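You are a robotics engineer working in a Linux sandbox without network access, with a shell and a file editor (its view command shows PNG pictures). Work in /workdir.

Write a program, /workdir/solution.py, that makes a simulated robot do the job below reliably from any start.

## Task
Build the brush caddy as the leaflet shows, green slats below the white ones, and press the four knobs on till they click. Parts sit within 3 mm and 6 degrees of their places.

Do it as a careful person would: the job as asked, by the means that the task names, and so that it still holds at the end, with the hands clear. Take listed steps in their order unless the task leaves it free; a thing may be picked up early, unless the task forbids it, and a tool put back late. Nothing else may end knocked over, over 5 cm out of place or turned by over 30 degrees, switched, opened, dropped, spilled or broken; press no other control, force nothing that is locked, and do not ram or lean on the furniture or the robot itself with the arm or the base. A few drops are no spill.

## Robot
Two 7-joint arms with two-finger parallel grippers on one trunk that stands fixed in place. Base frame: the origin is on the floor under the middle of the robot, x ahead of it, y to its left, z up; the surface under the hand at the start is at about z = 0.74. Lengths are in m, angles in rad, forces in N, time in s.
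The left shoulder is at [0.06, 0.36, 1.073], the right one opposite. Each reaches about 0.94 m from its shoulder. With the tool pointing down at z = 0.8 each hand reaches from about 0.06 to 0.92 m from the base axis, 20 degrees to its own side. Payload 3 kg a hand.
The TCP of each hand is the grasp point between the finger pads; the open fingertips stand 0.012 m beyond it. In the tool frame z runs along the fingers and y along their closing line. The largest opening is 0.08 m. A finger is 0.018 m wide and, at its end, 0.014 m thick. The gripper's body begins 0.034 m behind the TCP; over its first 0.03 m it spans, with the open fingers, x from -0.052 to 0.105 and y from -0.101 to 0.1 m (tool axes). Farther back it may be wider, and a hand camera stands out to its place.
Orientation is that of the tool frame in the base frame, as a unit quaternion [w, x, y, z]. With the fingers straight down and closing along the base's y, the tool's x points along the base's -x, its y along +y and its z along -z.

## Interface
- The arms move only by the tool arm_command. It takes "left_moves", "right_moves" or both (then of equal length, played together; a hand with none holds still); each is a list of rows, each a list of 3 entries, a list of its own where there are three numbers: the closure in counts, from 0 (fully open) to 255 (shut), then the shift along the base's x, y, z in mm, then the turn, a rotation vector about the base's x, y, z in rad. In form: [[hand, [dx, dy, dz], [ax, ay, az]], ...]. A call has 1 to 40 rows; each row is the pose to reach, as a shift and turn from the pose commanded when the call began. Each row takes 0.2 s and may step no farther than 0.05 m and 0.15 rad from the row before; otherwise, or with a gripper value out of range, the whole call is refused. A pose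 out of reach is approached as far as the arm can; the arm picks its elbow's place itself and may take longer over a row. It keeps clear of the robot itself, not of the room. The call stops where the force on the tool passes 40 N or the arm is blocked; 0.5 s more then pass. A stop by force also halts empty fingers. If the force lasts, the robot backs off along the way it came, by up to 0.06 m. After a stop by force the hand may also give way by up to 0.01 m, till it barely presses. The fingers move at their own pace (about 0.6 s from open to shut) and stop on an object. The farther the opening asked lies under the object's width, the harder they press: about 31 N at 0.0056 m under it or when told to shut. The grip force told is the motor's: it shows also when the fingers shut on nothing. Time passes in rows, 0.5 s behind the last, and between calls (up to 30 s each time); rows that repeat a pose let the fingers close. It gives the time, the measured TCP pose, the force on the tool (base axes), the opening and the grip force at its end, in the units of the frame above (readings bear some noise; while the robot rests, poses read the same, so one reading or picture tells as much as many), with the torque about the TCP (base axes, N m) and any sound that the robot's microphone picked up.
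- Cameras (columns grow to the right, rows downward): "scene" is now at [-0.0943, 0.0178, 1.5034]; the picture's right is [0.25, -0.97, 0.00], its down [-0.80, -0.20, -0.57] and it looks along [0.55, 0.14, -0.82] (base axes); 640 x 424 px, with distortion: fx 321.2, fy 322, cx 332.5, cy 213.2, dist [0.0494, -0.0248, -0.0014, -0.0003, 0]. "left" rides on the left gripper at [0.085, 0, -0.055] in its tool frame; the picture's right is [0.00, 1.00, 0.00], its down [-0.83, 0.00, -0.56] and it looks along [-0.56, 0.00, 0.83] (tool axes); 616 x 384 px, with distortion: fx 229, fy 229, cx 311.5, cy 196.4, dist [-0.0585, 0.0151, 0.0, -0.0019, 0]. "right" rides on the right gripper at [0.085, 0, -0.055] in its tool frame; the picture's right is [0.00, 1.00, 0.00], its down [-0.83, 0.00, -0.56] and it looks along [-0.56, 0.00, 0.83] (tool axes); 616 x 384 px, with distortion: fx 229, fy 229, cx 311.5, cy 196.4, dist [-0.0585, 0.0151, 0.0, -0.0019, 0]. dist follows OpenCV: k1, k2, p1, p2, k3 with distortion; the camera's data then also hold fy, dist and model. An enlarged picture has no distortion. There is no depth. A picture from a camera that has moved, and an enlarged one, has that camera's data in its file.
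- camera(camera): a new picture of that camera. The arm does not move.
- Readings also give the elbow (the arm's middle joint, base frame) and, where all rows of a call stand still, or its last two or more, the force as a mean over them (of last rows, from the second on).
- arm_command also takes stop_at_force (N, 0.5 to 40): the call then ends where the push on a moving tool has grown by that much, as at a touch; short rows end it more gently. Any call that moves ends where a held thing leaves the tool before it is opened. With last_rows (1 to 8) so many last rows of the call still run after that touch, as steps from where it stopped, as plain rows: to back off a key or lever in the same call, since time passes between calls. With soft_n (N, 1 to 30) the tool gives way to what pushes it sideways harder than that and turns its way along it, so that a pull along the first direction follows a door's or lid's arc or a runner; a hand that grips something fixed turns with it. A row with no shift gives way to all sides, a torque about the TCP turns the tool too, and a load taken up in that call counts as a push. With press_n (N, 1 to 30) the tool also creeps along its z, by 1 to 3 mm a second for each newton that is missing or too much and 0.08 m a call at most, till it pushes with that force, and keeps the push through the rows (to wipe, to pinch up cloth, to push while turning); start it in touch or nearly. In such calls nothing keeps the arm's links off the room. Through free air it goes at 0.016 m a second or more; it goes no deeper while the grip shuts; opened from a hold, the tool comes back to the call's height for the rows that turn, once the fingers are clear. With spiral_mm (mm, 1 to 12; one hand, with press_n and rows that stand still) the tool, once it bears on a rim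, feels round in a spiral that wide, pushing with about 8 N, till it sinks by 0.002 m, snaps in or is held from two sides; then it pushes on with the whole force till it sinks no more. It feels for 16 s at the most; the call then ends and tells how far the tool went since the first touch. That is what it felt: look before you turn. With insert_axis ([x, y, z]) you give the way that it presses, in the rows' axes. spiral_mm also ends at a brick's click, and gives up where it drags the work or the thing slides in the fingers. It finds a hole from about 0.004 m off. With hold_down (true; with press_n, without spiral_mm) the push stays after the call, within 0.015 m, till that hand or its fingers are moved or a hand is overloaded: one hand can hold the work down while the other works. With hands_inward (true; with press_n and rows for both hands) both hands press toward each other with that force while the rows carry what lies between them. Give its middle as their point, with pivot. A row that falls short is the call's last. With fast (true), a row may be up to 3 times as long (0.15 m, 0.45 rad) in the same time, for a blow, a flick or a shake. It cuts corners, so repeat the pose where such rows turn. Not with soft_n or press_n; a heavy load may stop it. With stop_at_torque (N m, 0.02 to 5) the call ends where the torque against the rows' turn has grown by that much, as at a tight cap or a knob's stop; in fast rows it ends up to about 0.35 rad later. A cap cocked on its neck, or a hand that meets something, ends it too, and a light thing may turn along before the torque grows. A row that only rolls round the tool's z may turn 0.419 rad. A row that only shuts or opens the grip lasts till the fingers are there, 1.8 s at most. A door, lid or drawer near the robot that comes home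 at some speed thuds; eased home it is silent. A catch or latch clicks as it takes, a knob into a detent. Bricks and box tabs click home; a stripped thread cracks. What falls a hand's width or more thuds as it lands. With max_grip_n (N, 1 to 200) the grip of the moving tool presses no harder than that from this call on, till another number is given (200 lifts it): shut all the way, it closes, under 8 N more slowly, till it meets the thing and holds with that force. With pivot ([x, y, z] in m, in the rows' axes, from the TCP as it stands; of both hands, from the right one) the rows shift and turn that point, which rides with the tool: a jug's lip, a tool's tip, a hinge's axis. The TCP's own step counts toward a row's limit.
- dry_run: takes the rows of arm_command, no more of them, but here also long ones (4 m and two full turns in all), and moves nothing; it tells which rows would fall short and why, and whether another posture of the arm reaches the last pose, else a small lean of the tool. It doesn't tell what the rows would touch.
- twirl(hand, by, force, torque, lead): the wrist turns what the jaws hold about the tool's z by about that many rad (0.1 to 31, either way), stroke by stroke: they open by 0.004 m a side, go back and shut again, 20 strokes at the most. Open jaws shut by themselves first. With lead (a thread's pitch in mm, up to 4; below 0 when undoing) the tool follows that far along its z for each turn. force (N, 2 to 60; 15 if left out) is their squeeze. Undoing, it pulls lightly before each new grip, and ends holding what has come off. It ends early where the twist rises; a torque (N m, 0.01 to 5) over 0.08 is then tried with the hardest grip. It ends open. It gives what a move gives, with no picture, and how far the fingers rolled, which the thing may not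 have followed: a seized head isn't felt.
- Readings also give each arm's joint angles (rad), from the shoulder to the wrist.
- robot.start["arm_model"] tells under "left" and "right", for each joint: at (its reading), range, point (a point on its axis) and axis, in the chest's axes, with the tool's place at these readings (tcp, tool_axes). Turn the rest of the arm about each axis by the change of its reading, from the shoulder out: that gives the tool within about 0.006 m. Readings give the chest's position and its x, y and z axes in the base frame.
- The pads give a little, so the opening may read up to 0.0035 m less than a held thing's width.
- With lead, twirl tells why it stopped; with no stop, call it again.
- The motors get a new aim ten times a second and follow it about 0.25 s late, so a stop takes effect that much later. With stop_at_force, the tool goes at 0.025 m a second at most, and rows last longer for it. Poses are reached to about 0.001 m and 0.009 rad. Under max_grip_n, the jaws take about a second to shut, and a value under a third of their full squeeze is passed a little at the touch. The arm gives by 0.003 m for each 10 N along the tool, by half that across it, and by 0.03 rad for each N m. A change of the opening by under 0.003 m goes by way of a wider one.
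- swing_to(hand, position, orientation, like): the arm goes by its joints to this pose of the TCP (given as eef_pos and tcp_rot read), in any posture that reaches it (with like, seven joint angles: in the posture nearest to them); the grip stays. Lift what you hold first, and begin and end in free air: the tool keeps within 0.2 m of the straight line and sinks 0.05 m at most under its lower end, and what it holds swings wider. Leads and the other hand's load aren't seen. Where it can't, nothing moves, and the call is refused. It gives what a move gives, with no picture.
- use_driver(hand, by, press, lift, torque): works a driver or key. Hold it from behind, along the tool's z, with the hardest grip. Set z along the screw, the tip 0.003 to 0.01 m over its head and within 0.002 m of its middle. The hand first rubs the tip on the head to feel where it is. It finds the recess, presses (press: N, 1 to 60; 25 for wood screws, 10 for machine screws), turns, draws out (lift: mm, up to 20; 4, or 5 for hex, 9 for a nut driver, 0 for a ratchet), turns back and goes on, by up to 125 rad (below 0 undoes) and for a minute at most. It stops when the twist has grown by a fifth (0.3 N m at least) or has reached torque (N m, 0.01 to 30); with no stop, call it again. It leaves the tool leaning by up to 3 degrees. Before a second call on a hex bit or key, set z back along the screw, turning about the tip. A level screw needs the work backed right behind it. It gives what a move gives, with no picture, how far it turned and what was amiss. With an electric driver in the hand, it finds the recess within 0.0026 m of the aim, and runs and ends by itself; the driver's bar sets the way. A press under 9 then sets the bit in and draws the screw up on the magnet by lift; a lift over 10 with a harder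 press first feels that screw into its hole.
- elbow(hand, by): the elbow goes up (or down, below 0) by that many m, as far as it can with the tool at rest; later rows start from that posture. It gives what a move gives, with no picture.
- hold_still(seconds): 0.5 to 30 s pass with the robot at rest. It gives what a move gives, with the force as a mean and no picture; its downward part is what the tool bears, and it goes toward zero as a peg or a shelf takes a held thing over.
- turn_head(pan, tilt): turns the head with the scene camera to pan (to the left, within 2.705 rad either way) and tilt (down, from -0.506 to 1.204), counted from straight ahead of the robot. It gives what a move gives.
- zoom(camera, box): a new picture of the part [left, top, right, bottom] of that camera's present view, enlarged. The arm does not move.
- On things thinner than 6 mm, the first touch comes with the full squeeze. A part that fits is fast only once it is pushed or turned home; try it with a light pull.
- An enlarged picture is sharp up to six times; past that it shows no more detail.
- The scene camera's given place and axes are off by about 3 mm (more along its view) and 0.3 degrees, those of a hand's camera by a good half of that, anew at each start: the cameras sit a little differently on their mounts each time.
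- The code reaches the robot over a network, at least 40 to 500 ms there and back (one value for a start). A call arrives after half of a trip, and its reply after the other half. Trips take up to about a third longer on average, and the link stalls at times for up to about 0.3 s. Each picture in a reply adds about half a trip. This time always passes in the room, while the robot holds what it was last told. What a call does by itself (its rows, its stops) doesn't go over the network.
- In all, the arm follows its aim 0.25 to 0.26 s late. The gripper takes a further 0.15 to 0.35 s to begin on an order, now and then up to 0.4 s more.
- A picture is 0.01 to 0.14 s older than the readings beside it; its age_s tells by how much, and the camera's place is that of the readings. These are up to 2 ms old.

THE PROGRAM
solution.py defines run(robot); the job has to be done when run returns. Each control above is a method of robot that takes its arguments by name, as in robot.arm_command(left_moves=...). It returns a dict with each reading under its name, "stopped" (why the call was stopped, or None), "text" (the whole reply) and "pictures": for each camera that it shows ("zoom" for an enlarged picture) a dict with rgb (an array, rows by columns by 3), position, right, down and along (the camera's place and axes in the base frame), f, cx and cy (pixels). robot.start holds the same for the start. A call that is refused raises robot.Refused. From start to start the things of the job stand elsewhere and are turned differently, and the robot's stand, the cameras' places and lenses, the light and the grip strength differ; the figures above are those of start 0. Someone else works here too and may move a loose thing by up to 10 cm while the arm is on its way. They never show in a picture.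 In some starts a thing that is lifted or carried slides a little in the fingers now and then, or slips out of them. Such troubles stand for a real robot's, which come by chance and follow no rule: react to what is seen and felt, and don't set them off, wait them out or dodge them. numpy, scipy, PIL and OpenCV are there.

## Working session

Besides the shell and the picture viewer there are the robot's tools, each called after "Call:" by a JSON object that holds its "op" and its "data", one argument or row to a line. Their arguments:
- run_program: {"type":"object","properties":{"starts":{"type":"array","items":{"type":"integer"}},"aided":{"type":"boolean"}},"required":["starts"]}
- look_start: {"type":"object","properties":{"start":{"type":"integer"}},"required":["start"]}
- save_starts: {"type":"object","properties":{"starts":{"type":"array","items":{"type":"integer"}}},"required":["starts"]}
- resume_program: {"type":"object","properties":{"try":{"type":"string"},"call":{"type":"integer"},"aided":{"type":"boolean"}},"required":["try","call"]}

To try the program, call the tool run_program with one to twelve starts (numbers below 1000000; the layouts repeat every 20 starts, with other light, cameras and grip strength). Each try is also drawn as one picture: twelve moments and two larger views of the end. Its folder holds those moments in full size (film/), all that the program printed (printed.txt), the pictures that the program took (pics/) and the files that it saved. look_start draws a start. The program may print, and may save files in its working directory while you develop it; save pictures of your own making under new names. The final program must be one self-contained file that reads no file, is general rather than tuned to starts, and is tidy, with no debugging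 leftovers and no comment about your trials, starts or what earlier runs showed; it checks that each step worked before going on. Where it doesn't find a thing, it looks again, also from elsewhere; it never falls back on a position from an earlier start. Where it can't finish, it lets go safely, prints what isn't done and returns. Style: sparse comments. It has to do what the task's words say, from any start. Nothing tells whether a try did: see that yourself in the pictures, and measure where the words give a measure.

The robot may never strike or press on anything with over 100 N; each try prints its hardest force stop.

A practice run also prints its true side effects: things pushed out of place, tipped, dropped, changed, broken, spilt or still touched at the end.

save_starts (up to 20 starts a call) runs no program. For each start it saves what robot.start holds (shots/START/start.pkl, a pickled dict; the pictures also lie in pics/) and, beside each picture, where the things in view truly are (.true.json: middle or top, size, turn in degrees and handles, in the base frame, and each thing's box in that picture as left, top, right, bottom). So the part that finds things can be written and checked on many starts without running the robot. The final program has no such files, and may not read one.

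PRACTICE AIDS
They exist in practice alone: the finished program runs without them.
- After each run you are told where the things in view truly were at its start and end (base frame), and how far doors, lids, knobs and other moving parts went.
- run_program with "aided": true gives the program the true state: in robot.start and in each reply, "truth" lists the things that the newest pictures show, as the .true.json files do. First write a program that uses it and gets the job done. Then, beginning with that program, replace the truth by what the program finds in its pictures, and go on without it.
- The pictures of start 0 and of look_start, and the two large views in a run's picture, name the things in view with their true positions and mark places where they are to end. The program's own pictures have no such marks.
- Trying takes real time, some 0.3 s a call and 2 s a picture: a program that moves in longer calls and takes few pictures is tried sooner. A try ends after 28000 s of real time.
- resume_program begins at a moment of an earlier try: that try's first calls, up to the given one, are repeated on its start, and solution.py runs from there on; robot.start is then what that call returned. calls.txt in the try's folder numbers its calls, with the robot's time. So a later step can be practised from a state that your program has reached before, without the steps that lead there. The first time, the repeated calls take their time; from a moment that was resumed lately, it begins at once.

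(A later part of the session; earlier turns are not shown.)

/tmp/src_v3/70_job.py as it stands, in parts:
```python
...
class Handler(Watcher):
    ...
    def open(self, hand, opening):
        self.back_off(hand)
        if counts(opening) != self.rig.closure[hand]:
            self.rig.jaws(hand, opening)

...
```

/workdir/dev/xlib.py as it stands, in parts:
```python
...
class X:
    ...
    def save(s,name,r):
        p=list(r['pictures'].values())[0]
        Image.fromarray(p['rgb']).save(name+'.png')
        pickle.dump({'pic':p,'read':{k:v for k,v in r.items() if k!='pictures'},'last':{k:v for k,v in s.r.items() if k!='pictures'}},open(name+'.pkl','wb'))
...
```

View /workdir/runs/030_start139/film.png

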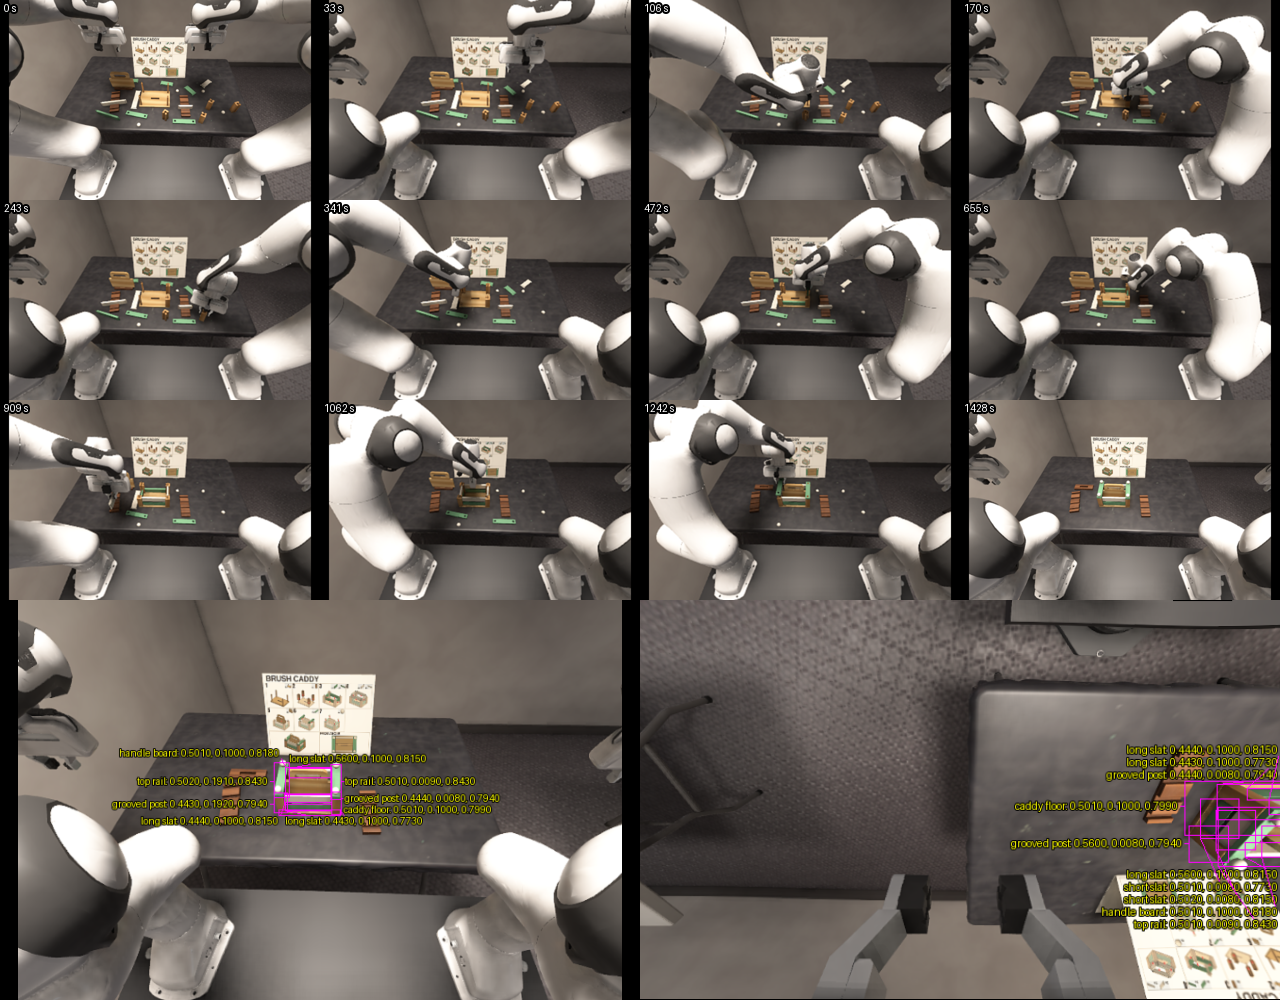

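View /workdir/runs/030_start148/film.png

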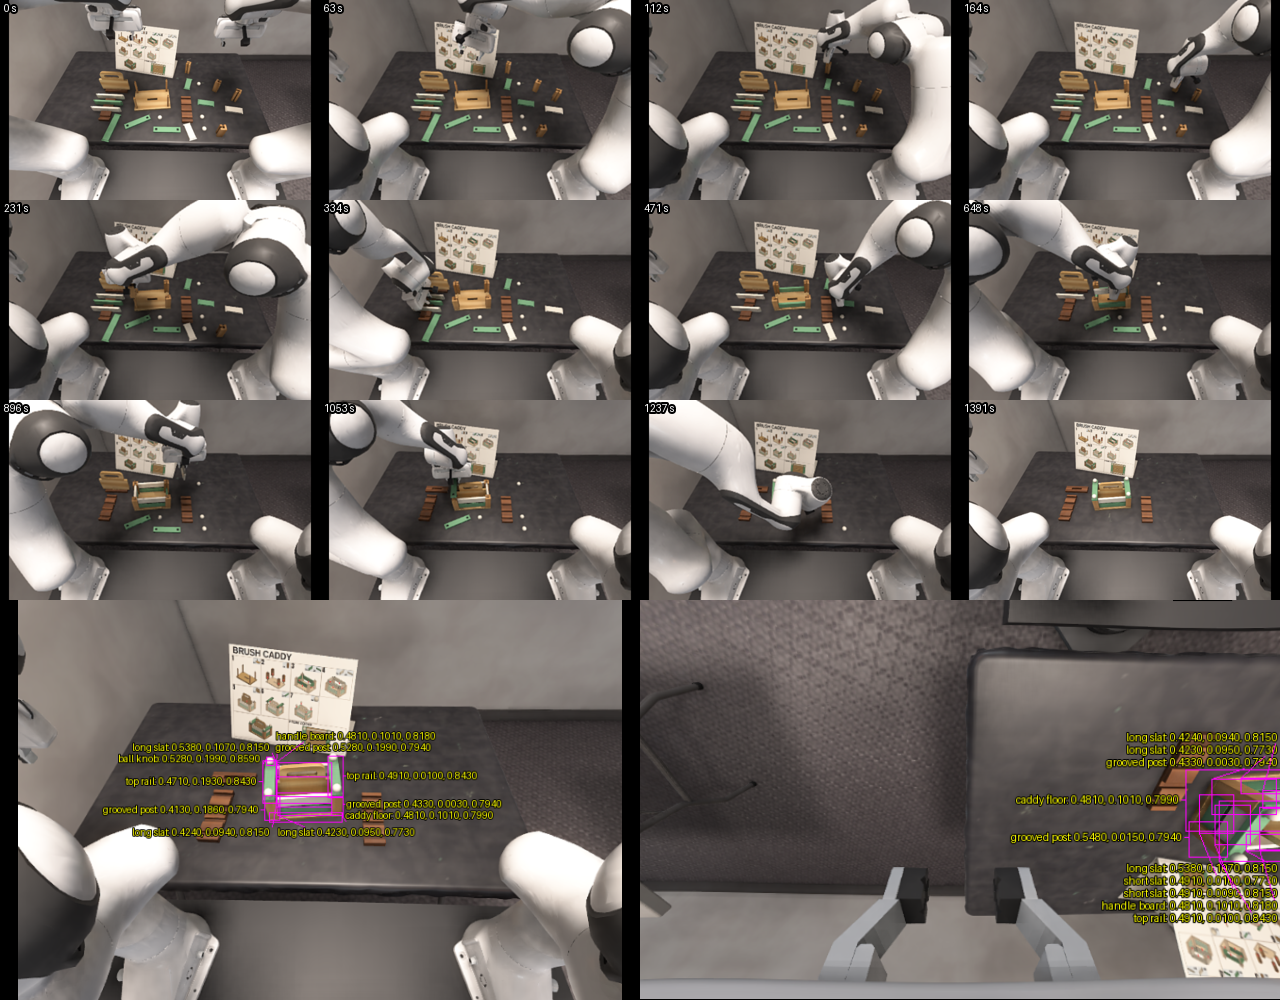

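```bash
cd /workdir; export OMP_NUM_THREADS=1; python3 - <<'E'
from PIL import Image, ImageDraw
import glob
ds=sorted(glob.glob('runs/030_*'))
W=Image.new('RGB',(5*330,2*270))
for i,d in enumerate(ds):
    f=sorted(glob.glob(d+'/film/*.png'))[-1]
    im=Image.open(f); 
    if i==0: print(im.size)
    w,h=im.size
    c=im.crop((int(w*.33),int(h*.28),int(w*.67),int(h*.70))).resize((330,270),Image.LANCZOS)
    ImageDraw.Draw(c).text((4,4),d[-3:],fill='yellow')
    W.paste(c,((i%5)*330,(i//5)*270))
W.save('/tmp/ends030.png')
E
ls runs/030_start139/pics | tail -8; sed -n 1,400p src/70_job.py
```

```text
(640, 400)
829_zoom.json
829_zoom.png
837_zoom.json
837_zoom.png
840_zoom.json
840_zoom.png
847_zoom.json
847_zoom.png


# ---------------------------------------------------------------- moving about

PARKED = {h: frame([0.28, 0.56 * SIDE[h], 1.12], DOWN) for h in HANDS}
CRUISE = TABLE + 0.095
RING = np.array([(x * 0.2, y * 0.165, 0) for x in (-1, 0, 1) for y in (-1, 0, 1) if x or y])


def look_pose(P, far, yaw, elevation):
    """The tool's pose that has its camera look at a point from that far, in that direction (degrees)."""
    lens = turn(Z, yaw) @ turn(Y, elevation - np.arcsin(CAMERA[2, 2]) / DEG) @ frame(R=DOWN @ CAMERA[:3, :3])
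    return shifted(lens, P - far * lens[:3, 2]) @ inv(CAMERA)


def around(things, margin):
    return hulls(things).grown(margin).corners().reshape(-1, 3)


def bearing(v):
    return np.arctan2(v[1], v[0]) / DEG


class Mover:
    """Moves the hands, and what they hold, among the known things."""

    def __init__(self, robot):
        self.rig = Rig(robot)
        self.arms, self.things, self.lost, self.held = self.rig.arms, [], [], {}
        self.floor = self.site = self.outline = None

    def carry(self, stopped=None):
        for hand, (thing, G) in self.held.items():
            thing.T = self.rig.pose(hand) @ G
            if self.rig.width(hand) < 5 * MM or "left the tool" in (stopped or ""):
                self.held.clear()
                self.lose(thing)
                self.rig.jaws(hand, self.rig.width(hand) + 5 * MM)
                raise Trouble(f"the {thing} slipped out of the {hand} hand")

    def lose(self, thing):
        self.things.remove(thing)
        self.lost.append(thing)

    def unheld(self):
        return [t for t in self.things if all(t is not held for held, _ in self.held.values())]

    def body(self, hand):
        load = [thing.shape.hull.at(G) for h, (thing, G) in self.held.items() if h == hand]
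        return Boxes.join([gripper(self.rig.width(hand)), *load])

    def free(self, hand, path):
        """Free distance round the hand and its load at each pose."""
        other, load = OTHER[hand], [thing for h, (thing, _) in self.held.items() if h == hand]
        room = Boxes.join([hulls(self.things, load), BASES.grown(-BERTH), gripper(self.rig.width(other)).at(self.rig.pose(other))])
        body = self.body(hand).at(path)
        return np.minimum(body.gap(room), body.lowest() - TABLE)

    def clear_of(self, hand, T, least=0.0, way=Z):
        """The nearest pose from T along that way, at least that far, with free room all round."""
        column = shifted(T, (least + np.arange(0, 0.2, 0.005))[:, None] * way)
        return column[np.argmax(self.free(hand, column) > BERTH)]

    def margins(self, hand, postures, bases):
        """The tool's poses, and the room to spare round the hand, the forearm and between the arms."""
        path, limbs = self.arms[hand].forward(postures)[0], self.arms[hand].limbs(postures)
        return path, np.stack([self.free(hand, path) - BERTH + 3 * MM, limb_room(limbs, Boxes.join([hulls(self.things), bases])),
                               limb_gap(limbs, self.rig.limbs(OTHER[hand]))], 1)

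    def hazard(self, P):
        """How much a part at these points hangs over the caddy or beyond the work area."""
        beside = (np.abs((P[..., :2] - self.floor.T[:2, 3]) @ self.floor.T[:2, :2]) - FLOOR.hull.half[0, :2]).max(-1)
        return ramp(beside, 0.07, 0) + ramp(inward(self.outline, P), 0.02, -0.04)

    def waypoints(self, hand, ends):
        outward = SIDE[hand] * Y
        stops = [*ends, PARKED[hand], *(frame([x, y * SIDE[hand], 1.1], rot(Z * yaw * SIDE[hand]) @ DOWN)
                                        for x, y in ((0.45, 0.05), (0.5, 0.4)) for yaw in (-2, -0.5, 1))]
        for T in ends:
            stops += [shifted(T, d) for d in (*np.outer((0.04, 0.08, 0.13, 0.19, 0.27), Z), -0.07 * T[:3, 2], 0.07 * (Z - T[:3, 2]),
                                              0.12 * outward, 0.12 * (outward + Z), 0.08 * (Z - outward), 0.1 * (X + Z))]
            stops += [frame(T[:3, 3] + up * Z, rot(Z * yaw_of(T[:3, :3])) @ DOWN) for up in (0.08, 0.19)]
            if hand in self.held:
                middle = (T @ self.held[hand][1])[:3, 3] * [1, 1, 0] + self.body(hand).at(T).lowest() * Z
                stops += [shifted(T, P + up * Z - middle) for P in apply(self.floor.T, RING) for up in (0.125, 0.185)]
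        return np.array(stops)

    def tolls(self, hand, postures):
        """What the swing from each posture to each other one costs: its time, and carrying a load where it should not be."""
        times = 1.2 + 1.6 * np.abs(postures[:, None] - postures).max(2)
        if hand not in self.held:
            return times
        ways = np.linspace(postures[:, None], postures[None], 9)
        P = (self.arms[hand].forward(ways.reshape(-1, 7))[0] @ self.held[hand][1])[:, :2, 3].reshape(ways.shape[:3] + (2,))
        return times + 60 * (np.linalg.norm(P[1:] - P[:-1], axis=3) * self.hazard((P[1:] + P[:-1]) / 2)).sum(0)

    def route(self, hand, goal, bases=BASES):
        """The best chain of free swings (pose, posture before, posture after) to the goal, or None."""
        ends = np.array([self.rig.pose(hand), goal])
        stops = self.waypoints(hand, ends)
        postures, play = self.arms[hand].solve(stops)
        postures[0], play[0] = self.rig.posture(hand), 1
        spare = self.margins(hand, postures, bases)[1]
        least = np.minimum(spare[:2].min(0) - [2 * MM, 5 * MM, 5 * MM], 0)
        usable = (play > 0.05) & (spare >= least).all(1)
        if not usable[1] or (spare[1] < [-4 * MM, -0.01, -0.01]).any():
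            return None

        def passable(i, j):
            path, spare = self.margins(hand, between(postures[i], postures[j], 0.03), bases)
            P, chord = path[:, :3, 3], unit((stops[j] - stops[i])[:3, 3])
            afield = np.linalg.norm(P[:, None, :2] - ends[:, :2, 3], axis=2).min(1) > 0.04
            return ((spare >= least).all() and np.linalg.norm(P - P[0] - np.outer((P - P[0]) @ chord, chord), axis=1).max() < 0.16
                    and P[:, 2].min() > P[[0, -1], 2].min() - 0.03 and (self.body(hand).at(path).lowest()[afield] > CRUISE).all())

        stops, postures = stops[usable], postures[usable]
        tolls, good = self.tolls(hand, postures), set()
        while (before := dijkstra(tolls, indices=0, return_predecessors=True)[1])[1] >= 0:
            chain = [1]
            while chain[0]:
                chain.insert(0, before[chain[0]])
            for leg in zip(chain, chain[1:]):
                if leg not in good and not passable(*leg):
                    tolls[leg] = np.inf
                    break
                good.add(leg)
            else:
                return [(stops[j], postures[i], postures[j]) for i, j in zip(chain, chain[1:])]
        return None

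    def travel(self, hand, goal, may_ask=True):
        far, angle = apart(self.rig.pose(hand), goal)
        if far < 0.01 and angle < 0.05:
            return
        self.back_off(hand)
        legs = self.route(hand, goal)
        if not legs and may_ask and OTHER[hand] not in self.held:
            self.travel(OTHER[hand], PARKED[OTHER[hand]], False)
            legs = self.route(hand, goal)
        if not legs and abs(self.rig.posture(hand)[2]) > 0.3:
            self.carry(self.rig.call("elbow", hand=hand, by=0.2))
            legs = self.route(hand, goal)
        legs = legs or self.route(hand, goal, BASES.grown(-0.05))  # the arm itself keeps clear of these
        if not legs:
            raise Trouble(f"the {hand} hand has no free way")
        for T, start, end in legs:
            stopped = self.rig.swing(hand, T, start, end)
            self.carry(stopped)
            far, angle = apart(self.rig.pose(hand), T)
            note("  swing", hand, T[:3, 3], "off", far / MM, angle / DEG, "dq", np.abs(end - self.rig.posture(hand)).max())
            if stopped or far > 0.012 or angle > 0.08:
                raise Trouble(f"the {hand} hand did not get through")

    def ease(self, hand, goal, way=Z, pace=4 * MM, guard=6, tip=np.zeros(3)):
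        """A slow move onto a line along that way and on to the goal; tells whether it got there untouched."""
        now = self.rig.pose(hand)
        if apart(now, goal)[1] < 0.7 * DEG:
            goal = frame(goal[:3, 3] + (goal - now)[:3, :3] @ tip, now[:3, :3])
        onto = shifted(goal, way * ((now - goal)[:3, 3] @ way))
        path = np.concatenate([line(now, onto, pace)[:-1], line(onto, goal, pace)])
        stopped = self.rig.follow(hand, path, soft_n=30, stop_at_force=guard)
        self.carry(stopped)
        return not stopped

    def back_off(self, hand, least=0.0, way=Z):
        T = self.rig.pose(hand)
        if least or self.free(hand, T) < BERTH - 4 * MM:
            if not self.ease(hand, self.clear_of(hand, T, least, way), way, 5 * MM, 12):
                raise Trouble(f"the {hand} hand caught on something")

    def park(self, hand):
        self.travel(hand, PARKED[hand])

    def picture(self, hand, points=None):
        view = self.rig.picture(hand, points)
        self.carry()
        return view

    def glance(self, hand, points, far, yaws, elevation, subject=()):
        """A picture of the points from about one of these directions; None if the hand gets to no such place."""
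        P, other = (points.min(0) + points.max(0)) / 2, OTHER[hand]
        grid = np.array(list(itertools.product(yaws, range(-45, 46, 15), range(-30, 31, 15), (1, 1.3))))
        grid = grid[(elevation + grid[:, 2] > 10) & (elevation + grid[:, 2] < 100)]
        tools = np.array([look_pose(P, far * more, yaw + aside, elevation + up) for yaw, aside, up, more in grid])
        cost = (np.linalg.norm(grid[:, 1:3], axis=1) / 10 + grid[:, 3] * 5 + tight(self.free(hand, tools), 0.025, 0.03)
                + strain(self.arms[hand], tools, obstacles(self.things)))
        cost += tight(limb_gap(self.arms[hand].limbs(self.arms[hand].solve(tools)[0]), self.rig.limbs(other)), 0.03, 0.08)
        screen = Boxes.join([hulls(self.things, subject), gripper(self.rig.width(other)).at(self.rig.pose(other))])
        for k in np.flatnonzero(cost < NEVER / 2) if subject else ():
            cost[k] += 12 * screen.hide(points, (tools[k] @ CAMERA)[:3, 3]).mean()
        self.back_off(hand)
        for k in np.argsort(cost)[:8]:
            if cost[k] < NEVER / 2 and self.route(hand, tools[k]):
                self.travel(hand, tools[k])
                return self.picture(hand, points)
        return None


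# ---------------------------------------------------------------- keeping track of things

SURE = 0.6
CLEARLY = 0.15


def lacking(things, wanted=SETTING + PARTS):
    counts = [(s, c, n - sum((t.shape, t.colour) == (s, c) for t in things)) for s, c, n in wanted]
    return [entry for entry in counts if entry[2] > 0]


def is_lacking(thing, things):
    return any((thing.shape, thing.colour) == entry[:2] for entry in lacking(things))


class Watcher(Mover):
    """Finds the things and keeps their places up to date."""

    def __init__(self, robot):
        super().__init__(robot)
        self.steps, self.surveys = leaflet_steps(), 0

    def caddy(self):
        return [self.floor, *(slot.thing for step in self.steps for slot in step if slot.thing)]

    def loose(self):
        return [t for t in self.things if t.shape in GRIPS and t not in self.caddy()]

    def strays(self):
        """Loose parts in or on the caddy."""
        space = Boxes.spans((-107, 107, -73, 73, 0, 200)).at(self.floor.T)
        return [t for t in self.loose() if t in self.unheld() and t.hull().gap(space) < (-14 if t.shape is KNOB else -2) * MM]

    def open_slots(self):
        """The empty slots of the first step that is not complete."""
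        return next(filter(None, ([slot for slot in step if not slot.thing] for step in self.steps)), [])

    def survey(self):
        """Pictures of the whole table from well above it, each time from other places."""
        views, aside = [], 0.04 * np.sin(self.surveys * np.array([2.4, 1.3]))
        self.surveys += 1
        for hand in HANDS:
            self.park(OTHER[hand])
            for x, y in np.array([(0.36, 0.42), (0.62, 0.42), (0.62, 0.14), (0.36, 0.14)]) + aside:
                self.back_off(hand)
                tools = (look_pose(np.array([x - back, y * SIDE[hand], 1.17]), 0, 0, 78) for back in (0, 0.04, 0.08))
                for tool in itertools.islice((T for T in tools if self.route(hand, T)), 1):
                    self.travel(hand, tool)
                    views.append(self.picture(hand))
        return views

    def inspect(self, P):
        """Closer pictures of the table round a point."""
        hand = HANDS[int(P[1] < 0)]
        self.park(OTHER[hand])
        points = np.r_[P[:2], TABLE + 0.03] + CORNERS * [0.13, 0.13, 0.03]
        views = [self.glance(hand, points, 0.27, [yaw * SIDE[hand]], elevation) for yaw, elevation in ((-150, 70), (-50, 60), (50, 70))]
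        return [view for view in views if view]

    def examine(self, knob):
        """Finds out which way up a knob lies."""
        hand = HANDS[int(knob.T[1, 3] < 0)]
        self.park(OTHER[hand])
        views = [self.glance(hand, around([knob], 0.01), 0.16, [yaw * SIDE[hand]], 45, [knob]) for yaw in (-150, -50, 60)]
        if any(views):
            orient([view for view in views if view], knob, self.things)

    def prepare(self):
        overview = self.survey()
        self.things = identify(overview, SETTING + PARTS, [])
        note("found", len(self.things), min([t.fit for t in self.things], default=0))
        if lacking(self.things, SETTING):
            overview += self.survey()
            self.things = identify(overview, SETTING + PARTS, [])
        self.floor = next((t for t in self.things if t.shape is FLOOR), None)
        if not self.floor:
            raise Trouble("the caddy's floor is not in sight")
        self.site, self.outline = self.floor.T, outline_of(around(self.things, 0))
        views = []
        for hand in HANDS[::-1]:
            self.park(OTHER[hand])
            for far, yaw, elevation in ((0.36, 30, 85), (0.19, 10, 60), (0.19, -170, 60), (0.36, -150, 85)):
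                views.append(self.glance(hand, around([self.floor], 0.005), far, [yaw * SIDE[hand]], elevation))
        views = [view for view in views if view]
        calibrate(views, self.floor, self.things, self.rig.mounts)
        note("calibrated", [round(agreement([v], self.floor, self.things), 2) for v in views], *(delta(np.eye(4), self.rig.mounts[h]) for h in HANDS))
        if min(agreement([view], self.floor, self.things) for view in views) < 0.35:
            self.rig.mounts.update(dict.fromkeys(HANDS, np.eye(4)))
            self.floor = None
            raise Trouble("the caddy's floor does not stay in its place")
        self.review(overview)
        return True

    def review(self, views):
        """Checks where the loose things are, and searches for those that are elsewhere."""
        doubtful = []
        for thing in [t for t in self.things if t.shape is not HOLDER and t not in self.caddy()]:
            start = thing.T
            thing.fit = settle_on(nearest(views, thing.centre()), thing, self.things, (3, 2, 1.5), 0.005)
            if thing.fit < 0.3 and thing.shape is LEAFLET:
                thing.T = start
            elif thing.fit < SURE and thing.shape is not LEAFLET:
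                note("  doubtful", thing, thing.centre(), thing.fit)
                doubtful.append(thing)
        steady = [t for t in self.things if t not in doubtful]
        self.search(views, doubtful)
        for knob in [t for t in self.things if t.shape is KNOB and t not in steady]:
            self.examine(knob)
        self.lost = [t for t in self.lost if is_lacking(t, self.things)]
        note("  missing", [(s.name, c, n) for s, c, n in lacking(self.things)])
        for slot, thing in itertools.product(self.open_slots(), self.loose()):
            if slot.shape is not KNOB and slot.holds(thing, self.floor):
                note("  adopted", thing)
                slot.thing, thing.T = thing, self.floor.T @ slot.T

    def search(self, views, doubtful):
        """Looks closely at one likely place after another till all things are surely known."""
        sure, visited = [t for t in self.things if t not in doubtful], []
        places = [t.centre() for t in self.lost + doubtful if t.shape in GRIPS]
        while lacking(sure):
            if places:
                visited.append(places[0])
                views = views + self.inspect(places[0])
                for shape, colour, _ in lacking(sure, PARTS):
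                    sure += hunt(nearest(views, np.r_[places[0][:2], TABLE + 0.03]), shape, colour, sure)
            found = identify(views, lacking(sure), sure) if lacking(sure) else []
            sure += [t for t in found if t.fit > SURE or t.shape not in GRIPS]
            note("  found", places[:1], *(f"{t} {t.centre().round(3)} {t.T[2, :3].round(2)} {t.fit:.2f};" for t in {*sure, *found} if t not in self.things))
            self.things = list(sure)
            for thing in sorted(found + doubtful, key=lambda t: -t.fit):
                if thing not in sure and thing.fit > 0.3 and is_lacking(thing, self.things) and not clash(thing, self.things):
                    self.things.append(thing)
            scan = Scan(views)
            scan.explain(self.things)
            places += [t.centre() for t in self.things if t not in sure]
            for _, colour, _ in lacking(self.things, PARTS):
                places += [P for P in scan.traces(colour) if inward(self.outline, P) > -0.15] + [self.floor.centre()]
            places = [P for P in places if all(np.linalg.norm((P - Q)[:2]) > 0.07 for Q in visited)]
            if not places or len(visited) > 6 or not lacking(sure, PARTS):
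                return

    def spot(self, hand, thing, margin=0.025):
        """Fits a loose thing and its neighbours to a close view."""
        views, start = [self.picture(hand, around([thing], margin))], thing.T

        def fit(thing, tries):
            loose = np.array([0.005, 0.005, 0, 0, 0, 0.2 * (thing.shape is not KNOB)])
            return best_fit(views, thing, self.things, np.eye(3), loose, [(thing.T, TIGHT, 0), *tries])

        share = fit(thing, [(start, WIDE, 0.02)])
        if share < 0.8 and margin > 0.01:
            nearby = itertools.product(np.arange(-16, 17, 8) * MM, repeat=2)
            share = fit(thing, [(shifted(start, (x, y, 0)), WIDE, 0.08) for x, y in nearby])
        if thing.shape is POST and margin > 0.01:
            find_grooves(views, thing, self.things)
            share = fit(thing, [])
        colour = support(views, [thing], self.things, np.eye(3), FLAT)[1]
        note("  spot", thing, share, colour, delta(start, thing.T))
        if share < 0.5 or colour < 0.35:
            self.lose(thing)
            raise Trouble(f"the {thing} is not where it was")
        for other in self.unheld() if margin > 0.01 else ():
            if other not in (thing, *self.caddy()) and other.shape is not LEAFLET and other.hull().gap(thing.hull()) < 0.025:
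                start = other.T
                if fit(other, [(start, WIDE[1:], 0.03)]) < 0.65:
                    other.T = start
                note("    beside", other, delta(start, other.T))

    def move_caddy(self, T):
        change = T @ inv(self.floor.T)
        for thing in self.caddy():
            thing.T = change @ thing.T

    def caddy_fit(self, views, T, reaches=WIDE):
        self.move_caddy(T)
        refine(views, self.caddy(), self.things, np.eye(3), np.array([0.003, 0.003, 0, 0, 0, 0.02]) * reaches[0] / 4, reaches)
        edges = support(views, self.caddy(), self.things, np.eye(3), FLAT)[0]
        note("  caddy", delta(T, self.floor.T), edges)
        return edges, self.floor.T

    def track_caddy(self, view):
        start = self.floor.T
        if self.caddy_fit([view], start)[0] < 0.35 and self.caddy_fit([view], start, (10, 7, *WIDE))[0] < 0.25:
            self.move_caddy(start)
            raise Trouble("the caddy is not where it was")

    def find_caddy(self, views):
        scan, start = Scan(views), self.floor.T
        fits = [self.caddy_fit(nearest(views, self.floor.centre()), start)]
        for guess in scan.candidates(FLOOR, "wood", [], 3) if fits[0][0] < 0.45 else ():
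            T = min(guess.T @ FLOOR.same, key=lambda T: apart(T, start)[1])
            fits.append(self.caddy_fit(nearest(views, guess.centre()), T, (10, 7, *WIDE)))
        edges, T = max(fits, key=lambda fit: fit[0])
        self.move_caddy(T)
        if edges < 0.2:
            raise Trouble("the caddy is not in sight")

    def register(self, view):
        """Corrects the place of a view's camera so that it sees the caddy where that is known to be."""
        known = self.floor.T
        refine([view], self.caddy(), self.things, np.eye(3), np.array([0.002, 0.002, 0.001, 0.003, 0.003, 0.005]))
        note("  register", delta(known, self.floor.T))
```

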